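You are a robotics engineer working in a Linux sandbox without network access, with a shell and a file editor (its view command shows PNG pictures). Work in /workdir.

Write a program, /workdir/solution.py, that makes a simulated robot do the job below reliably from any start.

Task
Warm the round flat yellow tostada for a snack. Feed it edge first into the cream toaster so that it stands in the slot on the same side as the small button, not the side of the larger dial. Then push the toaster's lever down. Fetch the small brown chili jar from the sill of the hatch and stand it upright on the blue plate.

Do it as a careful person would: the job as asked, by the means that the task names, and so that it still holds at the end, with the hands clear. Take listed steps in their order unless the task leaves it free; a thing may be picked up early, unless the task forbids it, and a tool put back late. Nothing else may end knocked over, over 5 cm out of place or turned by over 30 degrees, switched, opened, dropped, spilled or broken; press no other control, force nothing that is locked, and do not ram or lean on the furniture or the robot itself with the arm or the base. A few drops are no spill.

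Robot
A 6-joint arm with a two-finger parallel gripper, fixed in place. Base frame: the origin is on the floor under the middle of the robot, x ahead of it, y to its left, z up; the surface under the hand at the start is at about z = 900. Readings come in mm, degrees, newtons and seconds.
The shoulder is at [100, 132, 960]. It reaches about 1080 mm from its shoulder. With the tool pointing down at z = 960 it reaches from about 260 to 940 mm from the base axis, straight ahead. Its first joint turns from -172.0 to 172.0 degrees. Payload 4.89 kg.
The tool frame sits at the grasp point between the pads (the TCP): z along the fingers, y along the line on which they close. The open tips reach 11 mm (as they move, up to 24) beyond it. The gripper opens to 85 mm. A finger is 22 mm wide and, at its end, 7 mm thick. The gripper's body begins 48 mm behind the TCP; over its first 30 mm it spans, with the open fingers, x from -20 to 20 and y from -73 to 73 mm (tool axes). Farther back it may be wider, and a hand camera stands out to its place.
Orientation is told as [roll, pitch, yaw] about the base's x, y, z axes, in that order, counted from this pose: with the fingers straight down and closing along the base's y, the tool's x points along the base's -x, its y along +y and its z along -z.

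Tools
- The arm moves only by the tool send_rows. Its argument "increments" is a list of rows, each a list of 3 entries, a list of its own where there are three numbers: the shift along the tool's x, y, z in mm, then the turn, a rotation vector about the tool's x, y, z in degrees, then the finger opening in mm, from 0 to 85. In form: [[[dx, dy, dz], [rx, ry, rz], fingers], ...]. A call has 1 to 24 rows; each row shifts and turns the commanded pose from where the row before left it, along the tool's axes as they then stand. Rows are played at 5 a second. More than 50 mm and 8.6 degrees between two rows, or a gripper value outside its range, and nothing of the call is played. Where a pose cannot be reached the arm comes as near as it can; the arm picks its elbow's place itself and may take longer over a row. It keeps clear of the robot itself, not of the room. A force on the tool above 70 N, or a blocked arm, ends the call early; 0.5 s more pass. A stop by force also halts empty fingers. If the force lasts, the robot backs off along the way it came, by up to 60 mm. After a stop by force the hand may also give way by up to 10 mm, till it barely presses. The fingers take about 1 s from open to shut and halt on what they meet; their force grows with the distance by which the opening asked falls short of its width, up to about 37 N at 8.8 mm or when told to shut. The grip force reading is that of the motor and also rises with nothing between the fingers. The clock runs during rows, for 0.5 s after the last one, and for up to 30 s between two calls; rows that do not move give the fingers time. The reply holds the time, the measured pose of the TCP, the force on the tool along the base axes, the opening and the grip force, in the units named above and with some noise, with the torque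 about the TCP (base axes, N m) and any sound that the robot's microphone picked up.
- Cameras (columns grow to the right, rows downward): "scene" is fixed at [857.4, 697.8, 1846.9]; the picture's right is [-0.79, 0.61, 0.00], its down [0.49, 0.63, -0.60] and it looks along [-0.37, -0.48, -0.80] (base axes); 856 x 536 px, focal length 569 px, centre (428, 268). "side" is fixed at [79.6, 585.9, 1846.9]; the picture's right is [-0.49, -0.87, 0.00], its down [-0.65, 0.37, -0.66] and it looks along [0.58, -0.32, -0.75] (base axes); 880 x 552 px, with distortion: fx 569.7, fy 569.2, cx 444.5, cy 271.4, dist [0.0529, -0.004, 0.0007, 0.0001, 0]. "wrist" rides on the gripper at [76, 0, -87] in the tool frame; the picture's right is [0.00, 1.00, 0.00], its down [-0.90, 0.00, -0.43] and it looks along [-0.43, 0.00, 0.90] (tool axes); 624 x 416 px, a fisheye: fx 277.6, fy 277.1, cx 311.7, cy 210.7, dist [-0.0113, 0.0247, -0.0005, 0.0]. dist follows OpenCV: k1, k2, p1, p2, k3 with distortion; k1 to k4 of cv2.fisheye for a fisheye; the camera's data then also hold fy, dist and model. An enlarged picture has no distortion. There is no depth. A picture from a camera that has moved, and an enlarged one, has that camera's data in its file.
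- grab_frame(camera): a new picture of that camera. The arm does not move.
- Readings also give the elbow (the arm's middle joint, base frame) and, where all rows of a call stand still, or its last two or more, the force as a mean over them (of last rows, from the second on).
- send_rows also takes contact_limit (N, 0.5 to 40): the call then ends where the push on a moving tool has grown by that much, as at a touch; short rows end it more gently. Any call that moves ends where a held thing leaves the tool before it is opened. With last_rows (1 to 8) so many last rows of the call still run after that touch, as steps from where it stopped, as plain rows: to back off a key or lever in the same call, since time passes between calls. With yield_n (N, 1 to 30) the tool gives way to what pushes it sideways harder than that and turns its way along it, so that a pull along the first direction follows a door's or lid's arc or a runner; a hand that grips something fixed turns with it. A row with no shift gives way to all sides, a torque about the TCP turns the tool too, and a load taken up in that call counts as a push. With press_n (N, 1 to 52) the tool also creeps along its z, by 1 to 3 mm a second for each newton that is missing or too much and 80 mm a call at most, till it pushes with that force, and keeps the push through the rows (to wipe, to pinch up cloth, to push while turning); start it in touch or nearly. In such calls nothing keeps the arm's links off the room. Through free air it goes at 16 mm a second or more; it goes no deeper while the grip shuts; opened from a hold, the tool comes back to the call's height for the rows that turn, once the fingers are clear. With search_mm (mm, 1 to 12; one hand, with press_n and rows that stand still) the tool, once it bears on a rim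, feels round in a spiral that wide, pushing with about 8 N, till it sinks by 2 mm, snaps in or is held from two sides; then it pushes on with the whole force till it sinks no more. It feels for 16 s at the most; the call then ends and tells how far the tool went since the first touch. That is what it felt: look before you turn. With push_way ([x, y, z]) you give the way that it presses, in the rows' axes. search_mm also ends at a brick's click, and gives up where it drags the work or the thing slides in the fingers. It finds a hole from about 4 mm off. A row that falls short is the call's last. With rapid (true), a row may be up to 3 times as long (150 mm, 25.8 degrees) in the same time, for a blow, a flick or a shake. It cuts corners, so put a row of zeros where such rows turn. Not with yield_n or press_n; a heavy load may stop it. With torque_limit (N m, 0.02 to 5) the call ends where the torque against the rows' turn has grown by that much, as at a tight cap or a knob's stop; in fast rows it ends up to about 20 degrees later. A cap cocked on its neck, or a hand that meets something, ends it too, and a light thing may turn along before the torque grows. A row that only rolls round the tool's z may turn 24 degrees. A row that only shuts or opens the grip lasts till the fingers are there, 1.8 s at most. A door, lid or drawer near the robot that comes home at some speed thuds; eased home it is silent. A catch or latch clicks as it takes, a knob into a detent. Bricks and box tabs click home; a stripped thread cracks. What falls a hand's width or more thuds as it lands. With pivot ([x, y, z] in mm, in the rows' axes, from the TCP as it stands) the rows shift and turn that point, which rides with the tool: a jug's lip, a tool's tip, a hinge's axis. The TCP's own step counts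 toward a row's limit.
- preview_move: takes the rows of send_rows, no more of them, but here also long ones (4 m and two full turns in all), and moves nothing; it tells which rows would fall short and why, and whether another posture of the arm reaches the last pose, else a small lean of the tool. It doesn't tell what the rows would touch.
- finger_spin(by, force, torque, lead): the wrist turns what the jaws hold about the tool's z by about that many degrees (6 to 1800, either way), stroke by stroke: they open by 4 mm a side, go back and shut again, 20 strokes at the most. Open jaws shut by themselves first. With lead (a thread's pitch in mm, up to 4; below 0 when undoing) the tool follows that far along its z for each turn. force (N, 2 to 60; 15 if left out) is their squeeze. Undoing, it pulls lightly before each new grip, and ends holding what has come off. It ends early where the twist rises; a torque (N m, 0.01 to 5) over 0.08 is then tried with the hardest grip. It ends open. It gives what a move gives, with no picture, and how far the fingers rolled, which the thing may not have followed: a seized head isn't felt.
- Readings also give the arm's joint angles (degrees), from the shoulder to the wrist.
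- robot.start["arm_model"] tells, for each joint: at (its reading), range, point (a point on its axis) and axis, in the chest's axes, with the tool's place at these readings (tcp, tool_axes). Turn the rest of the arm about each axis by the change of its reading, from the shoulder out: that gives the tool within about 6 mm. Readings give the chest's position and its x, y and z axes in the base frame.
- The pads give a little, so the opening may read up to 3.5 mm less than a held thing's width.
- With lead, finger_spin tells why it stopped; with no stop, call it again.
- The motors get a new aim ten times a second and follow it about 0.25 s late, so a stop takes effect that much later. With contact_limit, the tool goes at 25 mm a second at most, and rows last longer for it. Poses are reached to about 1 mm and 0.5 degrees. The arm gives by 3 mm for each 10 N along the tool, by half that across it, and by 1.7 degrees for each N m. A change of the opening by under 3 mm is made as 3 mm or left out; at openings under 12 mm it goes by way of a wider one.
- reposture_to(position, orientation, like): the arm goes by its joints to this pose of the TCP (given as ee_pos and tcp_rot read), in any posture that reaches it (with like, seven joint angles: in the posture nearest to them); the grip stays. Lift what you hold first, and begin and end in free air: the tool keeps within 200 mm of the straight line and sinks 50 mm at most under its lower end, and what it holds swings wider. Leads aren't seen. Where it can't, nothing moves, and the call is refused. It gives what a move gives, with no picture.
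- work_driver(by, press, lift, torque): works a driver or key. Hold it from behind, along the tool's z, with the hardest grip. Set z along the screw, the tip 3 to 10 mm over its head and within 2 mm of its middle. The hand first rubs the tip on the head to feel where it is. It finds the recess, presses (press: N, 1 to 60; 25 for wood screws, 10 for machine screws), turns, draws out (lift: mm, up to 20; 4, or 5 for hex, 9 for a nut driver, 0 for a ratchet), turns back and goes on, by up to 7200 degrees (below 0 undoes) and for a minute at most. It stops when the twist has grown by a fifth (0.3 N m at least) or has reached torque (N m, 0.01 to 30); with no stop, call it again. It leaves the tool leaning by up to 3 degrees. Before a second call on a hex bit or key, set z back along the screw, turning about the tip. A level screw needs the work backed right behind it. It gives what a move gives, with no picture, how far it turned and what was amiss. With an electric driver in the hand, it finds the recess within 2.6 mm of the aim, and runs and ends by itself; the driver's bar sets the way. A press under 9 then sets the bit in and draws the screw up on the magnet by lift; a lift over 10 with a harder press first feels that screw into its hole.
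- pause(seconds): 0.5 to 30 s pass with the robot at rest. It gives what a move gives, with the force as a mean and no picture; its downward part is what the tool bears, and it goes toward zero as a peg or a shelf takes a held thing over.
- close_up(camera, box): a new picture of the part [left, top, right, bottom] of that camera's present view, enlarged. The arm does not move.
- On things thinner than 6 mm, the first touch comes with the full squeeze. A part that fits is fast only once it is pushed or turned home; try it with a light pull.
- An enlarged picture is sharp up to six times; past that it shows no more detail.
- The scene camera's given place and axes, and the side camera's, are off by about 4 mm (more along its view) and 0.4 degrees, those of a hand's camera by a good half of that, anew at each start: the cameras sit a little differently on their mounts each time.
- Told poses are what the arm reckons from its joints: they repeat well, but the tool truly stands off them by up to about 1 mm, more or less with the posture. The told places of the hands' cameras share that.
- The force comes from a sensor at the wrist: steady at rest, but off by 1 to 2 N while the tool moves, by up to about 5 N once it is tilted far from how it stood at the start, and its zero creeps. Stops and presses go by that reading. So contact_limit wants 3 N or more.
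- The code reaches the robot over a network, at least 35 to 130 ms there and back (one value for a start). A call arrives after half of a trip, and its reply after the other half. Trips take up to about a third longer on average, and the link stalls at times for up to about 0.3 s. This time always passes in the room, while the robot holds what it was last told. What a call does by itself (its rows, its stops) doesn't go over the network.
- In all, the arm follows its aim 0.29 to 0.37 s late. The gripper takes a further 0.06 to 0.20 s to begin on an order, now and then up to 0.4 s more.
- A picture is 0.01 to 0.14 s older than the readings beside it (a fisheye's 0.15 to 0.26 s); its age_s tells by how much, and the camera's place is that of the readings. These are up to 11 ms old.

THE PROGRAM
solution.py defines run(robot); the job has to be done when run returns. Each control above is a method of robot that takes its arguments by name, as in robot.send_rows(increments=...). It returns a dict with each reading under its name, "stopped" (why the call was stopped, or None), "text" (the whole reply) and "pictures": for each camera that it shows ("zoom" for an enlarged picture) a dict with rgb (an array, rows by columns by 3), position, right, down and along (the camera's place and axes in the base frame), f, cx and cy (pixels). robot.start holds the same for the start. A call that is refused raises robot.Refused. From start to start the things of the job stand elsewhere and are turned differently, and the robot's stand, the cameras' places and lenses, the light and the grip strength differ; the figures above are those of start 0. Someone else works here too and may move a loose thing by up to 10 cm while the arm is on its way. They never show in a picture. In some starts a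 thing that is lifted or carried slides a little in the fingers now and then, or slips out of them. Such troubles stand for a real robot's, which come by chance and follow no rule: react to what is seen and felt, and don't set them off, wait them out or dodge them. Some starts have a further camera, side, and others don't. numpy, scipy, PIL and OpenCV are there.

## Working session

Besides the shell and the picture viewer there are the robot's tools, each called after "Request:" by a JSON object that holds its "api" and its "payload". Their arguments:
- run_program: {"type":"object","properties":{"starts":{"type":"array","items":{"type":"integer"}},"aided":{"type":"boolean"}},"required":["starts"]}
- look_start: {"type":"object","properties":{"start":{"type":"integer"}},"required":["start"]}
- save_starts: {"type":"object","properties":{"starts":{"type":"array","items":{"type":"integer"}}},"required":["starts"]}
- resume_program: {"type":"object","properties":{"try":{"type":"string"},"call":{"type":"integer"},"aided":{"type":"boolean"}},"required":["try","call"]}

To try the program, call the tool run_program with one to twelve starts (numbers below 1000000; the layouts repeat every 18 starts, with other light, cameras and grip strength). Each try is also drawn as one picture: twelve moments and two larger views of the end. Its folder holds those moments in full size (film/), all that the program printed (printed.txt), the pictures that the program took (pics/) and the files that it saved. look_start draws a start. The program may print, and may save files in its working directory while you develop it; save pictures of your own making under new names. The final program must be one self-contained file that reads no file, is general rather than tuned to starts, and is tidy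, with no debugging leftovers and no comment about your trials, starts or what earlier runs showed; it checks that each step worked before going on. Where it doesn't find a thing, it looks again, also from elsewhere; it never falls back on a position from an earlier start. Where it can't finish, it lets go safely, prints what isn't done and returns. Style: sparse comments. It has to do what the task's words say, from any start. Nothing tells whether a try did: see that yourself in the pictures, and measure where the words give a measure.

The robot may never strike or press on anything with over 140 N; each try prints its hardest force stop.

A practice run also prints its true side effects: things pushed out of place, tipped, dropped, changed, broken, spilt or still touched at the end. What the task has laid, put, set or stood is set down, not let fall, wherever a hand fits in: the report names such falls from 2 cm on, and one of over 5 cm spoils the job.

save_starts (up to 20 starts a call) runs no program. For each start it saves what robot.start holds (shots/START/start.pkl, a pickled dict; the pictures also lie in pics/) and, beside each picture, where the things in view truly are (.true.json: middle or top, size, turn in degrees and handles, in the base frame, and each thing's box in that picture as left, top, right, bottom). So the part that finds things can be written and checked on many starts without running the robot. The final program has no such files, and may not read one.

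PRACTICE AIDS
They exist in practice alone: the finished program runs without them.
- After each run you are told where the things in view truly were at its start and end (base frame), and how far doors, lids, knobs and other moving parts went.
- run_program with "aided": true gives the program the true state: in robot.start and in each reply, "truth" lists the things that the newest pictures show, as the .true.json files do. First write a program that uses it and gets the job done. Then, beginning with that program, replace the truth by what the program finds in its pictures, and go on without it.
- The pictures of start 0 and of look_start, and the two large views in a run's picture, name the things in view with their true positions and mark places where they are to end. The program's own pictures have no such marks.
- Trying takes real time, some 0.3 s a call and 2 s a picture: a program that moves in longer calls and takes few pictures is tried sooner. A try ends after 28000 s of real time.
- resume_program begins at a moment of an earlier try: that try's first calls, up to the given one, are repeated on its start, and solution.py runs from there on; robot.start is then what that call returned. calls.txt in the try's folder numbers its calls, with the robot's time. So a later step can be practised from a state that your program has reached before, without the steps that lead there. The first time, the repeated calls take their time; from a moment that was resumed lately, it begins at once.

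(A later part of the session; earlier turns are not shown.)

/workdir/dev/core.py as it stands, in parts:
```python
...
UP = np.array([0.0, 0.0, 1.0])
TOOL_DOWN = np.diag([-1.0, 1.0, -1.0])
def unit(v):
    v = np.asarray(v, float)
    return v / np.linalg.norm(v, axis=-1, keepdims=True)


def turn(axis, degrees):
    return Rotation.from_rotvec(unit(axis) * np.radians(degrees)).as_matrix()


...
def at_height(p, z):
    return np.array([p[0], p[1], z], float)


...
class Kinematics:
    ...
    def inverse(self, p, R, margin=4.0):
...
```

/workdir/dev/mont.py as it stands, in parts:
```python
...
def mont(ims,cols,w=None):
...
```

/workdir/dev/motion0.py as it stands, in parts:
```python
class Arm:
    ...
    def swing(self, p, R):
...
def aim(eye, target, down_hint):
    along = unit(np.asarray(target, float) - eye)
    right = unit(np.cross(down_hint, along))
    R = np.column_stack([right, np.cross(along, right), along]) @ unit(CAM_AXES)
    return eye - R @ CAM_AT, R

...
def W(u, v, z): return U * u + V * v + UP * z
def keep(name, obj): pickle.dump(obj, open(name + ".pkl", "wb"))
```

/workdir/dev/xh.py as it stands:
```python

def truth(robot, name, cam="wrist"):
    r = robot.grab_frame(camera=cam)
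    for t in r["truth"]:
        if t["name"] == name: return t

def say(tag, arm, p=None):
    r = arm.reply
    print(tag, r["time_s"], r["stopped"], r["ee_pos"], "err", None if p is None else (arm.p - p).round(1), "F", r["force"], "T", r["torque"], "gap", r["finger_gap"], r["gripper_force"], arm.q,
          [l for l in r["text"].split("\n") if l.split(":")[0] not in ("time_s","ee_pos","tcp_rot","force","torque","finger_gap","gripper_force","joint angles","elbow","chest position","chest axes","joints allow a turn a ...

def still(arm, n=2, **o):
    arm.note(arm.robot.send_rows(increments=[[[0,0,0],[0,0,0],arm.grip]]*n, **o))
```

Request:
{"api": "run_program", "payload": {"starts": [7], "aided": true}}

```text
start 7: the program ran to its end; ended at 134 s after 99 calls; force stops 0; side effects: none; picture: runs/004_start7/film.png
truly, at the start (base frame, mm): dry tostada middle [622.0, -16.0, 902.0], turned -32.0 degrees; toaster lever middle [849.0, 100.0, 1026.0], slid to -0.0 (shut 0.0, open 76.0); chili jar middle [530.0, 817.0, 1107.0], turned 129.0 degrees; lunch plate middle [599.0, 286.0, 912.0], turned -25.0 degrees
truly, at the end (base frame, mm): dry tostada middle [630.0, -55.0, 902.0], turned -33.0 degrees; toaster lever middle [849.0, 100.0, 1026.0], slid to -0.0 (shut 0.0, open 76.0); chili jar middle [530.0, 817.0, 1107.0], turned 129.0 degrees; lunch plate middle [599.0, 286.0, 912.0], turned -25.0 degrees; toaster browning dial middle [793.0, 1.0, 938.0], turned to 100.0 degrees (shut 0.0, open 250.0); top school drawer middle [789.0, -88.0, 715.0], slid to 0.0 (shut 0.0, open 400.0); top baking drawer middle [549.0, 153.0, 715.0], slid to 0.0 (shut 0.0, open 400.0); toaster middle [871.0, 122.0, 995.0], turned -45.0 degrees
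truly, parts that move: toaster lever slides from 0 (shut) to 76 (open) mm: -0 at the start, -0 to -0 on the way, -0 at the end; toaster browning dial turns from 0 (shut) to 250 (open) degrees: 100 at the start, 100 to 100 on the way, 100 at the end; top school drawer slides from 0 (shut) to 400 (open) mm: 0 at the start, 0 to 0 on the way, 0 at the end; top baking drawer slides from 0 (shut) to 400 (open) mm: 0 at the start, 0 to 0 on the way, 0 at the end; toaster cancel button slides from 0 (shut) to 2 (open) mm: -0 at the start, -0 to -0 on the way, -0 at the end
0 0 4 10 p z 928.4 928.3 928.0 [0.  0.1 3.4] [1.3 1.5 5.5] hand -70.2 disc -50.9 -2.8 [588.0, -54.0, 902.0] [588. -54. 902.]
0 0 4 10 p z 928.3 928.2 928.1 [-0.6  0.3  2.9] [-1.3 -1.2  3.6] hand 70.1 disc 44.5 -3.5 [622.0, -25.0, 902.0] [622. -25. 902.]
0 0 6 10 p z 928.2 927.9 928.1 [-1.4  0.2  6.7] [2.1 1.7 7.1] hand -70.1 disc -54.4 -2.1 [585.0, -65.0, 902.0] [585. -65. 902.]
0 0 6 5 p z 928.2 928.0 928.1 [-1.6  0.4  7.6] [-1.7 -1.6  6.1] hand 69.6 disc 64.3 -2.1 [632.0, -21.0, 902.0] [632. -21. 902.]
0 0 2.5 10 p z 928.2 928.1 928.2 [0.  0.2 2.9] [0.5 0.7 2.4] hand -70.2 disc -41.7 -2.1 [604.0, -52.0, 902.0] [604. -52. 902.]
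0 0 10 10 p z 928.3 928.1 928.2 [-1.8  0.7  9.8] [-2.8 -1.7  8. ] hand 69.2 disc 55.2 -5.7 [647.0, -17.0, 902.0] [647. -17. 902.]
0.25 0 4 10 p z 930.1 929.9 930.0 [-0.4  0.7  4.6] [0.6 1.9 4.3] hand -70.2 disc -53.7 -1.4 [610.0, -56.0, 902.0] [610. -56. 902.]
0.25 0 4 10 p z 930.1 929.9 930.1 [-0.3  0.8  4.8] [-0.8 -1.   4.1] hand 69.7 disc 45.3 -4.2 [645.0, -27.0, 902.0] [645. -27. 902.]
0 40 4 10 p z 926.7 926.6 926.7 [-0.4  0.   3.3] [1.5 1.6 6.2] hand -69.9 disc -51.6 -0.7 [609.0, -64.0, 902.0] [609. -64. 902.]
0 40 4 10 p z 926.8 926.7 926.9 [-0.6  0.1  3.2] [-1.1 -1.6  3.6] hand 70.7 disc 46.7 -2.8 [644.0, -33.0, 902.0] [644. -33. 902.]
0 0 4 10 n z 928.3 928.2 928.2 [-0.4  0.5  4.7] [1.8 1.6 6.1] hand -69.3 disc -50.2 -2.1 [610.0, -70.0, 902.0] [610. -70. 902.]
0 0 4 10 n z 928.2 928.1 928.0 [-0.4  0.   3. ] [-0.7 -1.4  2.9] hand 70.2 disc 39.6 -2.8 [640.0, -44.0, 902.0] [640. -44. 902.]
0.3 30 0 10 rim z 925.1 926.1 926.5 [0.1 0.1 0.4] [0.5 0.8 0.4] hand -69.7 disc -63.6 0.0 [595.0, -89.0, 902.0] [595. -89. 902.]
0.3 30 0 10 rim z 924.3 925.4 927.1 [0.2 0.1 0.5] [-1.  -1.   5.5] hand 69.8 disc 48.8 -0.7 [630.0, -55.0, 902.0] [630. -55. 902.]
```

```bash
cd /workdir; cat > dev/x4.py <<'E'
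X = np.array([1., 0, 0]); Y = np.array([0, 1., 0])
def plan_views(L, c, jar, base):
    out = unit(at_height(jar - base, 0)); side = np.cross(UP, out)
    r = min(np.linalg.norm((jar - base)[:2]) - 110, 730)
    eye = at_height(base + r * out, 1520)
    hint = turn(UP, -25) @ -out
    v = [("s1", np.array([380, 0, 1480.]), np.array([740, 0, 900.]), X),
         ("s2", np.array([520, 0, 1470.]), np.array([990, 0, 900.]), X),
         ("top", L + W(-20, 0, 1330), L + W(150, 0, 1090), U),
         ("front", L + W(-200, 0, 1200), L + W(30, 0, 980), U),
         ("edge", L + W(-400, (c - L) @ V - 40, 1230), L + W(-200, (c - L) @ V - 40, 900), U),
         ("sill", at_height(base + 640 * out, 1540), at_height(base + 800 * out, 1100), hint)]
    for i, (a, b) in enumerate([(0, 0), (0, 80), (-70, 50), (-70, -50), (0, -80)]):
        e = eye + a * out + b * side
        v.append((f"st{i}", e, e + 0.2 * out - UP, hint))
    return v

def run(robot):
    arm = Arm(robot)
    T = {t["name"]: t for t in robot.start["truth"]}
    L = at_height(T["toaster lever"]["handles"][0], 0)
    c = np.array(T["dry tostada"]["centre"]); jar = np.array(T["chili jar"]["centre"])
    D = {"start": robot.start}
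    for name, eye, tgt, hint in plan_views(L, c, jar, arm.kin.base):
        p, R = aim(eye, tgt, hint)
        if arm.kin.inverse(p, R) is None: print(name, "no"); continue
        if name == "sill": arm.swing(np.array([450, 50, 1400.]), TOOL_DOWN)
        arm.swing(p, R); still(arm, 1)
        r = robot.grab_frame(camera="wrist"); D[name] = r["pictures"]["wrist"]
        T.update({t["name"]: t for t in r["truth"]})
        if name[:2] == "st":
            r = robot.close_up(camera="wrist", box=[150, 20, 474, 290]); D[name + "z"] = r["pictures"]["zoom"]
            T.update({t["name"]: t for t in r["truth"]})
    D["T"] = T
    keep("data", D)
E
cat dev/core.py dev/motion0.py dev/xh.py dev/x4.py > solution.py
cat > dev/truths.py <<'E'
import json,glob
def things(s):
    T={}
    for f in glob.glob(f'/workdir/shots/{s}/pics/*.true.json'):
        for t in json.load(open(f))['things']: T.setdefault(t['name'],{}).update(t)
    return T
E
cat > dev/t2.py <<'E'
import sys,pickle; sys.path.insert(0,'.');sys.path.insert(0,'dev')
from solution import *
from truths import things
for s in range(18):
    d=pickle.load(open(f'shots/{s}/start.pkl','rb')); K=Kinematics(d); T=things(s)
    L = at_height(T["toaster lever"]["handles"][0], 0)
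    c = np.array(T["dry tostada"]["centre"]); jar = np.array(T["chili jar"]["centre"])
    o=[]
    for name, eye, tgt, hint in plan_views(L, c, jar, K.base):
        q=K.inverse(*aim(eye,tgt,hint)); o.append(name+':'+('NO' if q is None else '%d/%d/%d'%(q[2],q[4],q[5])))
    print(s,*o)
E
python3 dev/t2.py
```

```text
0 s1:56/87/-20 s2:43/86/-15 top:16/81/-58 front:78/69/-74 edge:88/84/-91 sill:62/95/-162 st0:49/96/-163 st1:46/100/-156 st2:60/98/-159 st3:62/91/-169 st4:50/91/-170
1 s1:56/87/-20 s2:43/86/-15 top:7/81/-63 front:73/69/-80 edge:104/84/-100 sill:62/95/-162 st0:41/96/-162 st1:37/100/-156 st2:54/99/-159 st3:57/92/-168 st4:42/91/-169
2 s1:56/87/-20 s2:43/86/-15 top:NO front:74/70/-69 edge:76/84/-86 sill:62/95/-162 st0:41/96/-162 st1:37/100/-156 st2:54/99/-159 st3:56/92/-168 st4:41/91/-169
3 s1:56/87/-20 s2:43/86/-15 top:16/81/-57 front:78/69/-74 edge:57/84/-91 sill:62/95/-162 st0:41/96/-162 st1:37/100/-156 st2:54/99/-159 st3:57/92/-168 st4:42/91/-169
4 s1:56/87/-20 s2:43/86/-15 top:7/81/-63 front:73/69/-80 edge:80/84/-96 sill:62/95/-162 st0:41/96/-162 st1:37/100/-156 st2:54/99/-159 st3:57/92/-168 st4:41/91/-169
5 s1:56/87/-20 s2:43/86/-15 top:16/81/-58 front:78/69/-74 edge:70/84/-91 sill:62/95/-162 st0:41/96/-162 st1:37/100/-156 st2:54/99/-159 st3:57/92/-168 st4:41/91/-169
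6 s1:56/87/-20 s2:43/86/-15 top:8/81/-63 front:73/69/-80 edge:67/84/-95 sill:62/95/-162 st0:41/96/-162 st1:37/100/-156 st2:54/99/-159 st3:57/92/-168 st4:41/91/-169
7 s1:56/87/-20 s2:43/86/-15 top:16/82/-52 front:81/70/-68 edge:93/84/-85 sill:62/95/-162 st0:41/96/-162 st1:37/100/-156 st2:54/99/-159 st3:57/92/-168 st4:42/91/-169
8 s1:56/87/-20 s2:43/86/-15 top:16/81/-58 front:78/69/-74 edge:66/84/-91 sill:62/95/-162 st0:54/95/-163 st1:51/100/-156 st2:64/98/-159 st3:66/91/-169 st4:54/90/-170
9 s1:56/87/-20 s2:43/86/-15 top:15/81/-58 front:78/69/-74 edge:81/84/-91 sill:62/95/-162 st0:41/96/-162 st1:37/100/-156 st2:54/99/-159 st3:56/92/-168 st4:41/91/-169
10 s1:56/87/-20 s2:43/86/-15 top:16/81/-57 front:78/69/-74 edge:64/84/-91 sill:62/95/-162 st0:41/96/-162 st1:37/100/-156 st2:54/99/-159 st3:57/92/-168 st4:42/91/-169
11 s1:56/87/-20 s2:43/86/-15 top:NO front:74/70/-69 edge:80/84/-86 sill:62/95/-162 st0:41/96/-162 st1:37/100/-156 st2:54/99/-159 st3:57/92/-168 st4:41/91/-169
12 s1:56/87/-20 s2:43/86/-15 top:NO front:74/70/-69 edge:69/84/-86 sill:62/95/-162 st0:41/96/-162 st1:37/100/-156 st2:54/99/-159 st3:57/92/-168 st4:41/91/-169
13 s1:56/87/-20 s2:43/86/-15 top:NO front:74/70/-69 edge:55/84/-86 sill:62/95/-162 st0:41/96/-162 st1:37/100/-156 st2:54/99/-159 st3:57/92/-168 st4:42/91/-169
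14 s1:56/87/-20 s2:43/86/-15 top:7/81/-63 front:73/69/-80 edge:79/84/-96 sill:62/95/-162 st0:62/95/-164 st1:59/100/-156 st2:70/98/-159 st3:NO st4:NO
15 s1:56/87/-20 s2:43/86/-15 top:16/81/-58 front:78/69/-74 edge:67/84/-91 sill:62/95/-162 st0:47/96/-163 st1:44/100/-156 st2:59/98/-159 st3:61/92/-168 st4:48/91/-169
16 s1:56/87/-20 s2:43/86/-15 top:NO front:74/70/-69 edge:71/84/-86 sill:62/95/-162 st0:41/96/-162 st1:37/100/-156 st2:54/99/-159 st3:56/92/-168 st4:41/91/-169
17 s1:56/87/-20 s2:43/86/-15 top:16/81/-57 front:78/69/-74 edge:73/84/-91 sill:62/95/-162 st0:41/96/-162 st1:37/100/-156 st2:54/99/-159 st3:56/92/-168 st4:41/91/-169
```

```bash
cd /workdir; sed -i 's/turn(UP, -25) @ -out/turn(UP, -32) @ -out/; s/W(-20, 0, 1330), L + W(150, 0, 1090)/W(-50, 0, 1310), L + W(150, 0, 1090)/' dev/x4.py; cat dev/core.py dev/motion0.py dev/xh.py dev/x4.py > solution.py; python3 dev/t2.py | grep -c NO
```

```text
0
```

Request:
{"api": "run_program", "payload": {"starts": [18,19,20,21,22,23,24,25,26], "aided": true}}

```text
start 18: the program ran to its end; ended at 36 s after 40 calls; force stops 0; side effects: none; picture: runs/005_start18/film.png
truly, at the start (base frame, mm): dry tostada middle [665.0, -40.0, 902.0], turned 40.0 degrees; toaster lever middle [849.0, 29.0, 1026.0], slid to -0.0 (shut 0.0, open 76.0); chili jar middle [547.0, 640.0, 1107.0], turned -81.0 degrees; lunch plate middle [572.0, 182.0, 912.0], turned 149.0 degrees
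truly, at the end (base frame, mm): dry tostada middle [665.0, -40.0, 902.0], turned 40.0 degrees; left toaster slot top [851.0, 71.0, 1020.0], turned 45.0 degrees; toaster lever middle [849.0, 29.0, 1026.0], slid to -0.0 (shut 0.0, open 76.0); chili jar middle [547.0, 640.0, 1107.0], turned -81.0 degrees; lunch plate middle [572.0, 182.0, 912.0], turned 149.0 degrees; vinegar bottle middle [570.0, 733.0, 1145.0], turned -45.0 degrees; yellow tin middle [700.0, 601.0, 1090.0], turned 135.0 degrees; black wooden block middle [466.0, 879.0, 1197.0], turned 135.0 degrees
truly, parts that move: toaster lever slides from 0 (shut) to 76 (open) mm: -0 at the start, -0 to -0 on the way, -0 at the end; toaster cancel button slides from 0 (shut) to 2 (open) mm: -0 at the start, -0 to -0 on the way, -0 at the end; toaster browning dial turns from 0 (shut) to 250 (open) degrees: 100 at the start, 100 to 100 on the way, 100 at the end

start 19: the program ran to its end; ended at 38 s after 40 calls; force stops 0; side effects: none; picture: runs/005_start19/film.png
truly, at the start (base frame, mm): dry tostada middle [450.0, -71.0, 902.0], turned -134.0 degrees; left toaster slot top [851.0, 0.0, 1020.0], turned 45.0 degrees; toaster lever middle [849.0, -42.0, 1026.0], slid to -0.0 (shut 0.0, open 76.0); chili jar middle [677.0, 636.0, 1107.0], turned -28.0 degrees; lunch plate middle [622.0, 103.0, 912.0], turned 54.0 degrees
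truly, at the end (base frame, mm): dry tostada middle [450.0, -71.0, 902.0], turned -134.0 degrees; left toaster slot top [851.0, 0.0, 1020.0], turned 45.0 degrees; toaster lever middle [849.0, -42.0, 1026.0], slid to -0.0 (shut 0.0, open 76.0); chili jar middle [677.0, 636.0, 1107.0], turned -28.0 degrees; lunch plate middle [622.0, 103.0, 912.0], turned 54.0 degrees; vinegar bottle middle [573.0, 587.0, 1145.0], turned -45.0 degrees; yellow tin middle [700.0, 530.0, 1090.0], turned 135.0 degrees; black wooden block middle [468.0, 734.0, 1197.0], turned 135.0 degrees; plastic cup middle [873.0, 286.0, 1140.0], turned 135.0 degrees
truly, parts that move: toaster lever slides from 0 (shut) to 76 (open) mm: -0 at the start, -0 to -0 on the way, -0 at the end; toaster cancel button slides from 0 (shut) to 2 (open) mm: -0 at the start, -0 to -0 on the way, -0 at the end; toaster browning dial turns from 0 (shut) to 250 (open) degrees: 100 at the start, 100 to 100 on the way, 100 at the end

start 20: the program ran to its end; ended at 38 s after 40 calls; force stops 0; side effects: none; picture: runs/005_start20/film.png
truly, at the start (base frame, mm): dry tostada middle [709.0, -93.0, 902.0], turned 58.0 degrees; toaster lever middle [885.0, 64.0, 1026.0], slid to -0.0 (shut 0.0, open 76.0); chili jar middle [598.0, 663.0, 1107.0], turned 140.0 degrees; lunch plate middle [692.0, 223.0, 912.0], turned -72.0 degrees
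truly, at the end (base frame, mm): dry tostada middle [709.0, -93.0, 902.0], turned 58.0 degrees; left toaster slot top [887.0, 106.0, 1020.0], turned 45.0 degrees; toaster lever middle [885.0, 64.0, 1026.0], slid to -0.0 (shut 0.0, open 76.0); chili jar middle [598.0, 663.0, 1107.0], turned 140.0 degrees; lunch plate middle [692.0, 223.0, 912.0], turned -72.0 degrees; vinegar bottle middle [529.0, 692.0, 1145.0], turned -45.0 degrees; yellow tin middle [735.0, 636.0, 1090.0], turned 135.0 degrees; black wooden block middle [425.0, 838.0, 1197.0], turned 135.0 degrees
truly, parts that move: toaster lever slides from 0 (shut) to 76 (open) mm: -0 at the start, -0 to -0 on the way, -0 at the end; toaster browning dial turns from 0 (shut) to 250 (open) degrees: 100 at the start, 100 to 100 on the way, 100 at the end; toaster cancel button slides from 0 (shut) to 2 (open) mm: -0 at the start, -0 to -0 on the way, -0 at the end

start 21: the program ran to its end; ended at 40 s after 40 calls; force stops 0; side effects: none; picture: runs/005_start21/film.png
truly, at the start (base frame, mm): dry tostada middle [682.0, -276.0, 902.0], turned -127.0 degrees; toaster lever middle [849.0, 29.0, 1026.0], slid to -0.0 (shut 0.0, open 76.0); chili jar middle [560.0, 802.0, 1107.0], turned 32.0 degrees; lunch plate middle [617.0, 201.0, 912.0], turned -51.0 degrees
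truly, at the end (base frame, mm): dry tostada middle [682.0, -276.0, 902.0], turned -127.0 degrees; left toaster slot top [851.0, 71.0, 1020.0], turned 45.0 degrees; toaster lever middle [849.0, 29.0, 1026.0], slid to -0.0 (shut 0.0, open 76.0); chili jar middle [560.0, 802.0, 1107.0], turned 32.0 degrees; lunch plate middle [617.0, 201.0, 912.0], turned -51.0 degrees; vinegar bottle middle [495.0, 658.0, 1145.0], turned -45.0 degrees; black wooden block middle [391.0, 804.0, 1197.0], turned 135.0 degrees; yellow tin middle [700.0, 601.0, 1090.0], turned 135.0 degrees
truly, parts that move: toaster lever slides from 0 (shut) to 76 (open) mm: -0 at the start, -0 to -0 on the way, -0 at the end; toaster browning dial turns from 0 (shut) to 250 (open) degrees: 100 at the start, 100 to 100 on the way, 100 at the end; toaster cancel button slides from 0 (shut) to 2 (open) mm: -0 at the start, -0 to -0 on the way, -0 at the end; top school drawer slides from 0 (shut) to 400 (open) mm: 0 at the start, 0 to 0 on the way, 0 at the end

start 22: the program ran to its end; ended at 37 s after 40 calls; force stops 0; side effects: none; picture: runs/005_start22/film.png
truly, at the start (base frame, mm): dry tostada middle [581.0, -214.0, 902.0], turned -153.0 degrees; left toaster slot top [851.0, 0.0, 1020.0], turned 45.0 degrees; toaster lever middle [849.0, -42.0, 1026.0], slid to -0.0 (shut 0.0, open 76.0); chili jar middle [648.0, 631.0, 1107.0], turned 105.0 degrees; lunch plate middle [556.0, 114.0, 912.0], turned -61.0 degrees
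truly, at the end (base frame, mm): dry tostada middle [581.0, -214.0, 902.0], turned -153.0 degrees; left toaster slot top [851.0, 0.0, 1020.0], turned 45.0 degrees; toaster lever middle [849.0, -42.0, 1026.0], slid to -0.0 (shut 0.0, open 76.0); chili jar middle [648.0, 631.0, 1107.0], turned 105.0 degrees; lunch plate middle [556.0, 114.0, 912.0], turned -61.0 degrees; vinegar bottle middle [555.0, 605.0, 1145.0], turned -45.0 degrees; yellow tin middle [700.0, 530.0, 1090.0], turned 135.0 degrees; black wooden block middle [451.0, 751.0, 1197.0], turned 135.0 degrees; plastic cup middle [873.0, 286.0, 1140.0], turned 135.0 degrees
truly, parts that move: toaster lever slides from 0 (shut) to 76 (open) mm: -0 at the start, -0 to -0 on the way, -0 at the end; toaster browning dial turns from 0 (shut) to 250 (open) degrees: 100 at the start, 100 to 100 on the way, 100 at the end; toaster cancel button slides from 0 (shut) to 2 (open) mm: -0 at the start, -0 to -0 on the way, -0 at the end

start 23: the program ran to its end; ended at 38 s after 40 calls; force stops 0; side effects: none; picture: runs/005_start23/film.png
truly, at the start (base frame, mm): dry tostada middle [678.0, -193.0, 902.0], turned -172.0 degrees; left toaster slot top [851.0, 71.0, 1020.0], turned 45.0 degrees; toaster lever middle [849.0, 29.0, 1026.0], slid to -0.0 (shut 0.0, open 76.0); chili jar middle [676.0, 730.0, 1107.0], turned -131.0 degrees; lunch plate middle [605.0, 205.0, 912.0], turned -8.0 degrees
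truly, at the end (base frame, mm): dry tostada middle [678.0, -193.0, 902.0], turned -172.0 degrees; left toaster slot top [851.0, 71.0, 1020.0], turned 45.0 degrees; toaster lever middle [849.0, 29.0, 1026.0], slid to -0.0 (shut 0.0, open 76.0); chili jar middle [676.0, 730.0, 1107.0], turned -131.0 degrees; lunch plate middle [605.0, 205.0, 912.0], turned -8.0 degrees; vinegar bottle middle [590.0, 640.0, 1145.0], turned -45.0 degrees; yellow tin middle [700.0, 601.0, 1090.0], turned 135.0 degrees; black wooden block middle [486.0, 787.0, 1197.0], turned 135.0 degrees; plastic cup middle [873.0, 357.0, 1140.0], turned 135.0 degrees
truly, parts that move: toaster lever slides from 0 (shut) to 76 (open) mm: -0 at the start, -0 to -0 on the way, -0 at the end; toaster browning dial turns from 0 (shut) to 250 (open) degrees: 100 at the start, 100 to 100 on the way, 100 at the end; toaster cancel button slides from 0 (shut) to 2 (open) mm: -0 at the start, -0 to -0 on the way, -0 at the end

start 24: the program ran to its end; ended at 39 s after 40 calls; force stops 0; side effects: none; picture: runs/005_start24/film.png
truly, at the start (base frame, mm): dry tostada middle [715.0, -185.0, 902.0], turned 56.0 degrees; toaster lever middle [849.0, -42.0, 1026.0], slid to -0.0 (shut 0.0, open 76.0); chili jar middle [674.0, 636.0, 1107.0], turned -2.0 degrees; lunch plate middle [559.0, 59.0, 912.0], turned -124.0 degrees
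truly, at the end (base frame, mm): dry tostada middle [715.0, -185.0, 902.0], turned 56.0 degrees; left toaster slot top [851.0, 0.0, 1020.0], turned 45.0 degrees; toaster lever middle [849.0, -42.0, 1026.0], slid to -0.0 (shut 0.0, open 76.0); chili jar middle [674.0, 636.0, 1107.0], turned -2.0 degrees; lunch plate middle [559.0, 59.0, 912.0], turned -124.0 degrees; vinegar bottle middle [602.0, 558.0, 1145.0], turned -45.0 degrees; yellow tin middle [700.0, 530.0, 1090.0], turned 135.0 degrees; black wooden block middle [497.0, 705.0, 1197.0], turned 135.0 degrees; plastic cup middle [873.0, 286.0, 1140.0], turned 135.0 degrees
truly, parts that move: toaster lever slides from 0 (shut) to 76 (open) mm: -0 at the start, -0 to -0 on the way, -0 at the end; toaster browning dial turns from 0 (shut) to 250 (open) degrees: 100 at the start, 100 to 100 on the way, 100 at the end; toaster cancel button slides from 0 (shut) to 2 (open) mm: -0 at the start, -0 to -0 on the way, -0 at the end

start 25: the program ran to its end; ended at 39 s after 40 calls; force stops 0; side effects: none; picture: runs/005_start25/film.png
truly, at the start (base frame, mm): dry tostada middle [622.0, -16.0, 902.0], turned -32.0 degrees; toaster lever middle [849.0, 100.0, 1026.0], slid to -0.0 (shut 0.0, open 76.0); chili jar middle [530.0, 817.0, 1107.0], turned 129.0 degrees; lunch plate middle [599.0, 286.0, 912.0], turned -25.0 degrees
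truly, at the end (base frame, mm): dry tostada middle [622.0, -16.0, 902.0], turned -32.0 degrees; left toaster slot top [851.0, 141.0, 1020.0], turned 45.0 degrees; toaster lever middle [849.0, 100.0, 1026.0], slid to -0.0 (shut 0.0, open 76.0); chili jar middle [530.0, 817.0, 1107.0], turned 129.0 degrees; lunch plate middle [599.0, 286.0, 912.0], turned -25.0 degrees; vinegar bottle middle [555.0, 746.0, 1145.0], turned -45.0 degrees; black wooden block middle [451.0, 893.0, 1197.0], turned 135.0 degrees; yellow tin middle [700.0, 672.0, 1090.0], turned 135.0 degrees
truly, parts that move: toaster lever slides from 0 (shut) to 76 (open) mm: -0 at the start, -0 to -0 on the way, -0 at the end; toaster browning dial turns from 0 (shut) to 250 (open) degrees: 100 at the start, 100 to 100 on the way, 100 at the end; toaster cancel button slides from 0 (shut) to 2 (open) mm: -0 at the start, -0 to -0 on the way, -0 at the end

start 26: the program ran to its end; ended at 38 s after 40 calls; force stops 0; side effects: none; picture: runs/005_start26/film.png
truly, at the start (base frame, mm): dry tostada middle [750.0, -151.0, 902.0], turned 75.0 degrees; toaster lever middle [849.0, 29.0, 1026.0], slid to -0.0 (shut 0.0, open 76.0); chili jar middle [654.0, 508.0, 1107.0], turned 42.0 degrees; lunch plate middle [520.0, 163.0, 912.0], turned 125.0 degrees
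truly, at the end (base frame, mm): dry tostada middle [750.0, -151.0, 902.0], turned 75.0 degrees; toaster lever middle [849.0, 29.0, 1026.0], slid to -0.0 (shut 0.0, open 76.0); chili jar middle [654.0, 508.0, 1107.0], turned 42.0 degrees; lunch plate middle [520.0, 163.0, 912.0], turned 125.0 degrees; plastic cup middle [873.0, 357.0, 1140.0], turned 135.0 degrees; vinegar bottle middle [578.0, 653.0, 1145.0], turned -45.0 degrees; yellow tin middle [700.0, 601.0, 1090.0], turned 135.0 degrees; art brush middle [977.0, 274.0, 1208.0], turned 134.0 degrees
truly, parts that move: toaster lever slides from 0 (shut) to 76 (open) mm: -0 at the start, -0 to -0 on the way, -0 at the end; toaster browning dial turns from 0 (shut) to 250 (open) degrees: 100 at the start, 100 to 100 on the way, 100 at the end; toaster cancel button slides from 0 (shut) to 2 (open) mm: -0 at the start, -0 to -0 on the way, -0 at the end
```

Request:
{"api": "run_program", "payload": {"starts": [27,28,29,30,31,32,33,34,35], "aided": true}}

```text
start 27: the program ran to its end; ended at 39 s after 40 calls; force stops 0; side effects: none; picture: runs/006_start27/film.png
truly, at the start (base frame, mm): dry tostada middle [660.0, -115.0, 902.0], turned -69.0 degrees; toaster lever middle [849.0, 29.0, 1026.0], slid to -0.0 (shut 0.0, open 76.0); chili jar middle [641.0, 747.0, 1107.0], turned 30.0 degrees; lunch plate middle [630.0, 156.0, 912.0], turned 139.0 degrees
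truly, at the end (base frame, mm): dry tostada middle [660.0, -115.0, 902.0], turned -69.0 degrees; left toaster slot top [851.0, 71.0, 1020.0], turned 45.0 degrees; toaster lever middle [849.0, 29.0, 1026.0], slid to -0.0 (shut 0.0, open 76.0); chili jar middle [641.0, 747.0, 1107.0], turned 30.0 degrees; lunch plate middle [630.0, 156.0, 912.0], turned 139.0 degrees; vinegar bottle middle [602.0, 629.0, 1145.0], turned -45.0 degrees; black wooden block middle [497.0, 775.0, 1197.0], turned 135.0 degrees; yellow tin middle [700.0, 601.0, 1090.0], turned 135.0 degrees
truly, parts that move: toaster lever slides from 0 (shut) to 76 (open) mm: -0 at the start, -0 to -0 on the way, -0 at the end; toaster browning dial turns from 0 (shut) to 250 (open) degrees: 100 at the start, 100 to 100 on the way, 100 at the end; toaster cancel button slides from 0 (shut) to 2 (open) mm: -0 at the start, -0 to -0 on the way, -0 at the end

start 28: the program ran to its end; ended at 37 s after 40 calls; force stops 0; side effects: none; picture: runs/006_start28/film.png
truly, at the start (base frame, mm): dry tostada middle [746.0, -169.0, 902.0], turned -74.0 degrees; toaster lever middle [849.0, 29.0, 1026.0], slid to -0.0 (shut 0.0, open 76.0); chili jar middle [622.0, 752.0, 1107.0], turned -73.0 degrees; lunch plate middle [466.0, 125.0, 912.0], turned -45.0 degrees
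truly, at the end (base frame, mm): dry tostada middle [746.0, -169.0, 902.0], turned -74.0 degrees; left toaster slot top [851.0, 71.0, 1020.0], turned 45.0 degrees; toaster lever middle [849.0, 29.0, 1026.0], slid to -0.0 (shut 0.0, open 76.0); chili jar middle [622.0, 752.0, 1107.0], turned -73.0 degrees; lunch plate middle [466.0, 125.0, 912.0], turned -45.0 degrees; vinegar bottle middle [493.0, 655.0, 1145.0], turned -45.0 degrees; yellow tin middle [700.0, 601.0, 1090.0], turned 135.0 degrees; black wooden block middle [389.0, 802.0, 1197.0], turned 135.0 degrees
truly, parts that move: toaster lever slides from 0 (shut) to 76 (open) mm: -0 at the start, -0 to -0 on the way, -0 at the end; toaster browning dial turns from 0 (shut) to 250 (open) degrees: 100 at the start, 100 to 100 on the way, 100 at the end; toaster cancel button slides from 0 (shut) to 2 (open) mm: -0 at the start, -0 to -0 on the way, -0 at the end

start 29: the program ran to its end; ended at 41 s after 40 calls; force stops 0; side effects: none; picture: runs/006_start29/film.png
truly, at the start (base frame, mm): dry tostada middle [644.0, -122.0, 902.0], turned -153.0 degrees; toaster lever middle [885.0, 64.0, 1026.0], slid to -0.0 (shut 0.0, open 76.0); chili jar middle [696.0, 742.0, 1107.0], turned -146.0 degrees; lunch plate middle [657.0, 193.0, 912.0], turned 149.0 degrees
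truly, at the end (base frame, mm): dry tostada middle [644.0, -122.0, 902.0], turned -153.0 degrees; toaster lever middle [885.0, 64.0, 1026.0], slid to -0.0 (shut 0.0, open 76.0); chili jar middle [696.0, 742.0, 1107.0], turned -146.0 degrees; lunch plate middle [657.0, 193.0, 912.0], turned 149.0 degrees; vinegar bottle middle [610.0, 692.0, 1145.0], turned -45.0 degrees; yellow tin middle [735.0, 636.0, 1090.0], turned 135.0 degrees; black wooden block middle [505.0, 838.0, 1197.0], turned 135.0 degrees; plastic cup middle [909.0, 392.0, 1140.0], turned 135.0 degrees
truly, parts that move: toaster lever slides from 0 (shut) to 76 (open) mm: -0 at the start, -0 to -0 on the way, -0 at the end; toaster browning dial turns from 0 (shut) to 250 (open) degrees: 100 at the start, 100 to 100 on the way, 100 at the end; toaster cancel button slides from 0 (shut) to 2 (open) mm: -0 at the start, -0 to -0 on the way, -0 at the end

start 30: the program ran to its end; ended at 39 s after 40 calls; force stops 0; side effects: none; picture: runs/006_start30/film.png
truly, at the start (base frame, mm): dry tostada middle [677.0, -183.0, 902.0], turned 43.0 degrees; toaster lever middle [885.0, 64.0, 1026.0], slid to -0.0 (shut 0.0, open 76.0); chili jar middle [699.0, 728.0, 1107.0], turned 46.0 degrees; lunch plate middle [663.0, 216.0, 912.0], turned -103.0 degrees
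truly, at the end (base frame, mm): dry tostada middle [677.0, -183.0, 902.0], turned 43.0 degrees; toaster lever middle [885.0, 64.0, 1026.0], slid to -0.0 (shut 0.0, open 76.0); chili jar middle [699.0, 728.0, 1107.0], turned 46.0 degrees; lunch plate middle [663.0, 216.0, 912.0], turned -103.0 degrees; vinegar bottle middle [623.0, 678.0, 1145.0], turned -45.0 degrees; yellow tin middle [735.0, 636.0, 1090.0], turned 135.0 degrees; black wooden block middle [519.0, 825.0, 1197.0], turned 135.0 degrees; plastic cup middle [909.0, 392.0, 1140.0], turned 135.0 degrees
truly, parts that move: toaster lever slides from 0 (shut) to 76 (open) mm: -0 at the start, -0 to -0 on the way, -0 at the end; toaster browning dial turns from 0 (shut) to 250 (open) degrees: 100 at the start, 100 to 100 on the way, 100 at the end; toaster cancel button slides from 0 (shut) to 2 (open) mm: -0 at the start, -0 to -0 on the way, -0 at the end

start 31: the program ran to its end; ended at 37 s after 40 calls; force stops 0; side effects: none; picture: runs/006_start31/film.png
truly, at the start (base frame, mm): dry tostada middle [795.0, -158.0, 902.0], turned -24.0 degrees; toaster lever middle [885.0, 64.0, 1026.0], slid to -0.0 (shut 0.0, open 76.0); chili jar middle [706.0, 754.0, 1107.0], turned 89.0 degrees; lunch plate middle [554.0, 139.0, 912.0], turned 72.0 degrees
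truly, at the end (base frame, mm): dry tostada middle [795.0, -158.0, 902.0], turned -24.0 degrees; toaster lever middle [885.0, 64.0, 1026.0], slid to -0.0 (shut 0.0, open 76.0); chili jar middle [706.0, 754.0, 1107.0], turned 89.0 degrees; lunch plate middle [554.0, 139.0, 912.0], turned 72.0 degrees; vinegar bottle middle [635.0, 666.0, 1145.0], turned -45.0 degrees; yellow tin middle [735.0, 636.0, 1090.0], turned 135.0 degrees; black wooden block middle [531.0, 813.0, 1197.0], turned 135.0 degrees; plastic cup middle [909.0, 392.0, 1140.0], turned 135.0 degrees
truly, parts that move: toaster lever slides from 0 (shut) to 76 (open) mm: -0 at the start, -0 to -0 on the way, -0 at the end; toaster browning dial turns from 0 (shut) to 250 (open) degrees: 100 at the start, 100 to 100 on the way, 100 at the end; toaster cancel button slides from 0 (shut) to 2 (open) mm: -0 at the start, -0 to -0 on the way, -0 at the end

start 32: the program ran to its end; ended at 37 s after 40 calls; force stops 0; side effects: none; picture: runs/006_start32/film.png
truly, at the start (base frame, mm): dry tostada middle [566.0, -243.0, 902.0], turned 61.0 degrees; toaster lever middle [849.0, -42.0, 1026.0], slid to -0.0 (shut 0.0, open 76.0); chili jar middle [487.0, 599.0, 1107.0], turned -45.0 degrees; lunch plate middle [612.0, 105.0, 912.0], turned -107.0 degrees
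truly, at the end (base frame, mm): dry tostada middle [566.0, -243.0, 902.0], turned 61.0 degrees; left toaster slot top [851.0, 0.0, 1020.0], turned 45.0 degrees; toaster lever middle [849.0, -42.0, 1026.0], slid to -0.0 (shut 0.0, open 76.0); chili jar middle [487.0, 599.0, 1107.0], turned -45.0 degrees; lunch plate middle [612.0, 105.0, 912.0], turned -107.0 degrees; vinegar bottle middle [603.0, 556.0, 1145.0], turned -45.0 degrees; black wooden block middle [499.0, 703.0, 1197.0], turned 135.0 degrees; yellow tin middle [700.0, 530.0, 1090.0], turned 135.0 degrees
truly, parts that move: toaster lever slides from 0 (shut) to 76 (open) mm: -0 at the start, -0 to -0 on the way, -0 at the end; toaster cancel button slides from 0 (shut) to 2 (open) mm: -0 at the start, -0 to -0 on the way, -0 at the end; toaster browning dial turns from 0 (shut) to 250 (open) degrees: 100 at the start, 100 to 100 on the way, 100 at the end

start 33: the program ran to its end; ended at 43 s after 40 calls; force stops 0; side effects: none; picture: runs/006_start33/film.png
truly, at the start (base frame, mm): dry tostada middle [713.0, -179.0, 902.0], turned 31.0 degrees; toaster lever middle [849.0, 29.0, 1026.0], slid to -0.0 (shut 0.0, open 76.0); chili jar middle [502.0, 684.0, 1107.0], turned 47.0 degrees; lunch plate middle [590.0, 155.0, 912.0], turned 40.0 degrees
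truly, at the end (base frame, mm): dry tostada middle [713.0, -179.0, 902.0], turned 31.0 degrees; left toaster slot top [851.0, 71.0, 1020.0], turned 45.0 degrees; toaster lever middle [849.0, 29.0, 1026.0], slid to -0.0 (shut 0.0, open 76.0); chili jar middle [502.0, 684.0, 1107.0], turned 47.0 degrees; lunch plate middle [590.0, 155.0, 912.0], turned 40.0 degrees; vinegar bottle middle [572.0, 658.0, 1145.0], turned -45.0 degrees; black wooden block middle [468.0, 805.0, 1197.0], turned 135.0 degrees; yellow tin middle [700.0, 601.0, 1090.0], turned 135.0 degrees
truly, parts that move: toaster lever slides from 0 (shut) to 76 (open) mm: -0 at the start, -0 to -0 on the way, -0 at the end; toaster cancel button slides from 0 (shut) to 2 (open) mm: -0 at the start, -0 to -0 on the way, -0 at the end; toaster browning dial turns from 0 (shut) to 250 (open) degrees: 100 at the start, 100 to 100 on the way, 100 at the end; top school drawer slides from 0 (shut) to 400 (open) mm: 0 at the start, 0 to 0 on the way, 0 at the end

start 34: the program ran to its end; ended at 39 s after 40 calls; force stops 0; side effects: none; picture: runs/006_start34/film.png
truly, at the start (base frame, mm): dry tostada middle [715.0, -131.0, 902.0], turned 140.0 degrees; left toaster slot top [887.0, 106.0, 1020.0], turned 45.0 degrees; toaster lever middle [885.0, 64.0, 1026.0], slid to -0.0 (shut 0.0, open 76.0); chili jar middle [692.0, 760.0, 1107.0], turned -107.0 degrees; lunch plate middle [637.0, 262.0, 912.0], turned -50.0 degrees
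truly, at the end (base frame, mm): dry tostada middle [715.0, -131.0, 902.0], turned 140.0 degrees; left toaster slot top [887.0, 106.0, 1020.0], turned 45.0 degrees; toaster lever middle [885.0, 64.0, 1026.0], slid to -0.0 (shut 0.0, open 76.0); chili jar middle [692.0, 760.0, 1107.0], turned -107.0 degrees; lunch plate middle [637.0, 262.0, 912.0], turned -50.0 degrees; vinegar bottle middle [626.0, 675.0, 1145.0], turned -45.0 degrees; yellow tin middle [735.0, 636.0, 1090.0], turned 135.0 degrees; black wooden block middle [521.0, 822.0, 1197.0], turned 135.0 degrees; plastic cup middle [909.0, 392.0, 1140.0], turned 135.0 degrees
truly, parts that move: toaster lever slides from 0 (shut) to 76 (open) mm: -0 at the start, -0 to -0 on the way, -0 at the end; toaster browning dial turns from 0 (shut) to 250 (open) degrees: 100 at the start, 100 to 100 on the way, 100 at the end; toaster cancel button slides from 0 (shut) to 2 (open) mm: -0 at the start, -0 to -0 on the way, -0 at the end

start 35: the program ran to its end; ended at 38 s after 40 calls; force stops 0; side effects: none; picture: runs/006_start35/film.png
truly, at the start (base frame, mm): dry tostada middle [660.0, -187.0, 902.0], turned -7.0 degrees; toaster lever middle [849.0, 29.0, 1026.0], slid to -0.0 (shut 0.0, open 76.0); chili jar middle [626.0, 670.0, 1107.0], turned 47.0 degrees; lunch plate middle [621.0, 187.0, 912.0], turned -95.0 degrees
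truly, at the end (base frame, mm): dry tostada middle [660.0, -187.0, 902.0], turned -7.0 degrees; left toaster slot top [851.0, 71.0, 1020.0], turned 45.0 degrees; toaster lever middle [849.0, 29.0, 1026.0], slid to -0.0 (shut 0.0, open 76.0); chili jar middle [626.0, 670.0, 1107.0], turned 47.0 degrees; lunch plate middle [621.0, 187.0, 912.0], turned -95.0 degrees; vinegar bottle middle [513.0, 675.0, 1145.0], turned -45.0 degrees; yellow tin middle [700.0, 601.0, 1090.0], turned 135.0 degrees; black wooden block middle [408.0, 822.0, 1197.0], turned 135.0 degrees; plastic cup middle [873.0, 357.0, 1140.0], turned 135.0 degrees
truly, parts that move: toaster lever slides from 0 (shut) to 76 (open) mm: -0 at the start, -0 to -0 on the way, -0 at the end; toaster browning dial turns from 0 (shut) to 250 (open) degrees: 100 at the start, 100 to 100 on the way, 100 at the end; toaster cancel button slides from 0 (shut) to 2 (open) mm: -0 at the start, -0 to -0 on the way, -0 at the end
```

```bash
cd /workdir; cat > dev/data.py <<'E'
import pickle,glob
def load(s): return pickle.load(open(glob.glob(f'/workdir/runs/00[56]_start{s+18}/data.pkl')[0],'rb'))
E
python3 - <<'E'
import sys; sys.path.insert(0,'/workdir/dev')
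from data import *; from mont import *
ims=[load(s)['st0z']['rgb'][...,::-1].copy() for s in (0,1,2,3,7,8,13,14,15)]
print(ims[0].shape,load(0)['st0z']['f'])
cv2.imwrite('/workdir/dev/t.png',mont(ims,3,540))
E
```

```text
(624, 624, 3) 385.7
```

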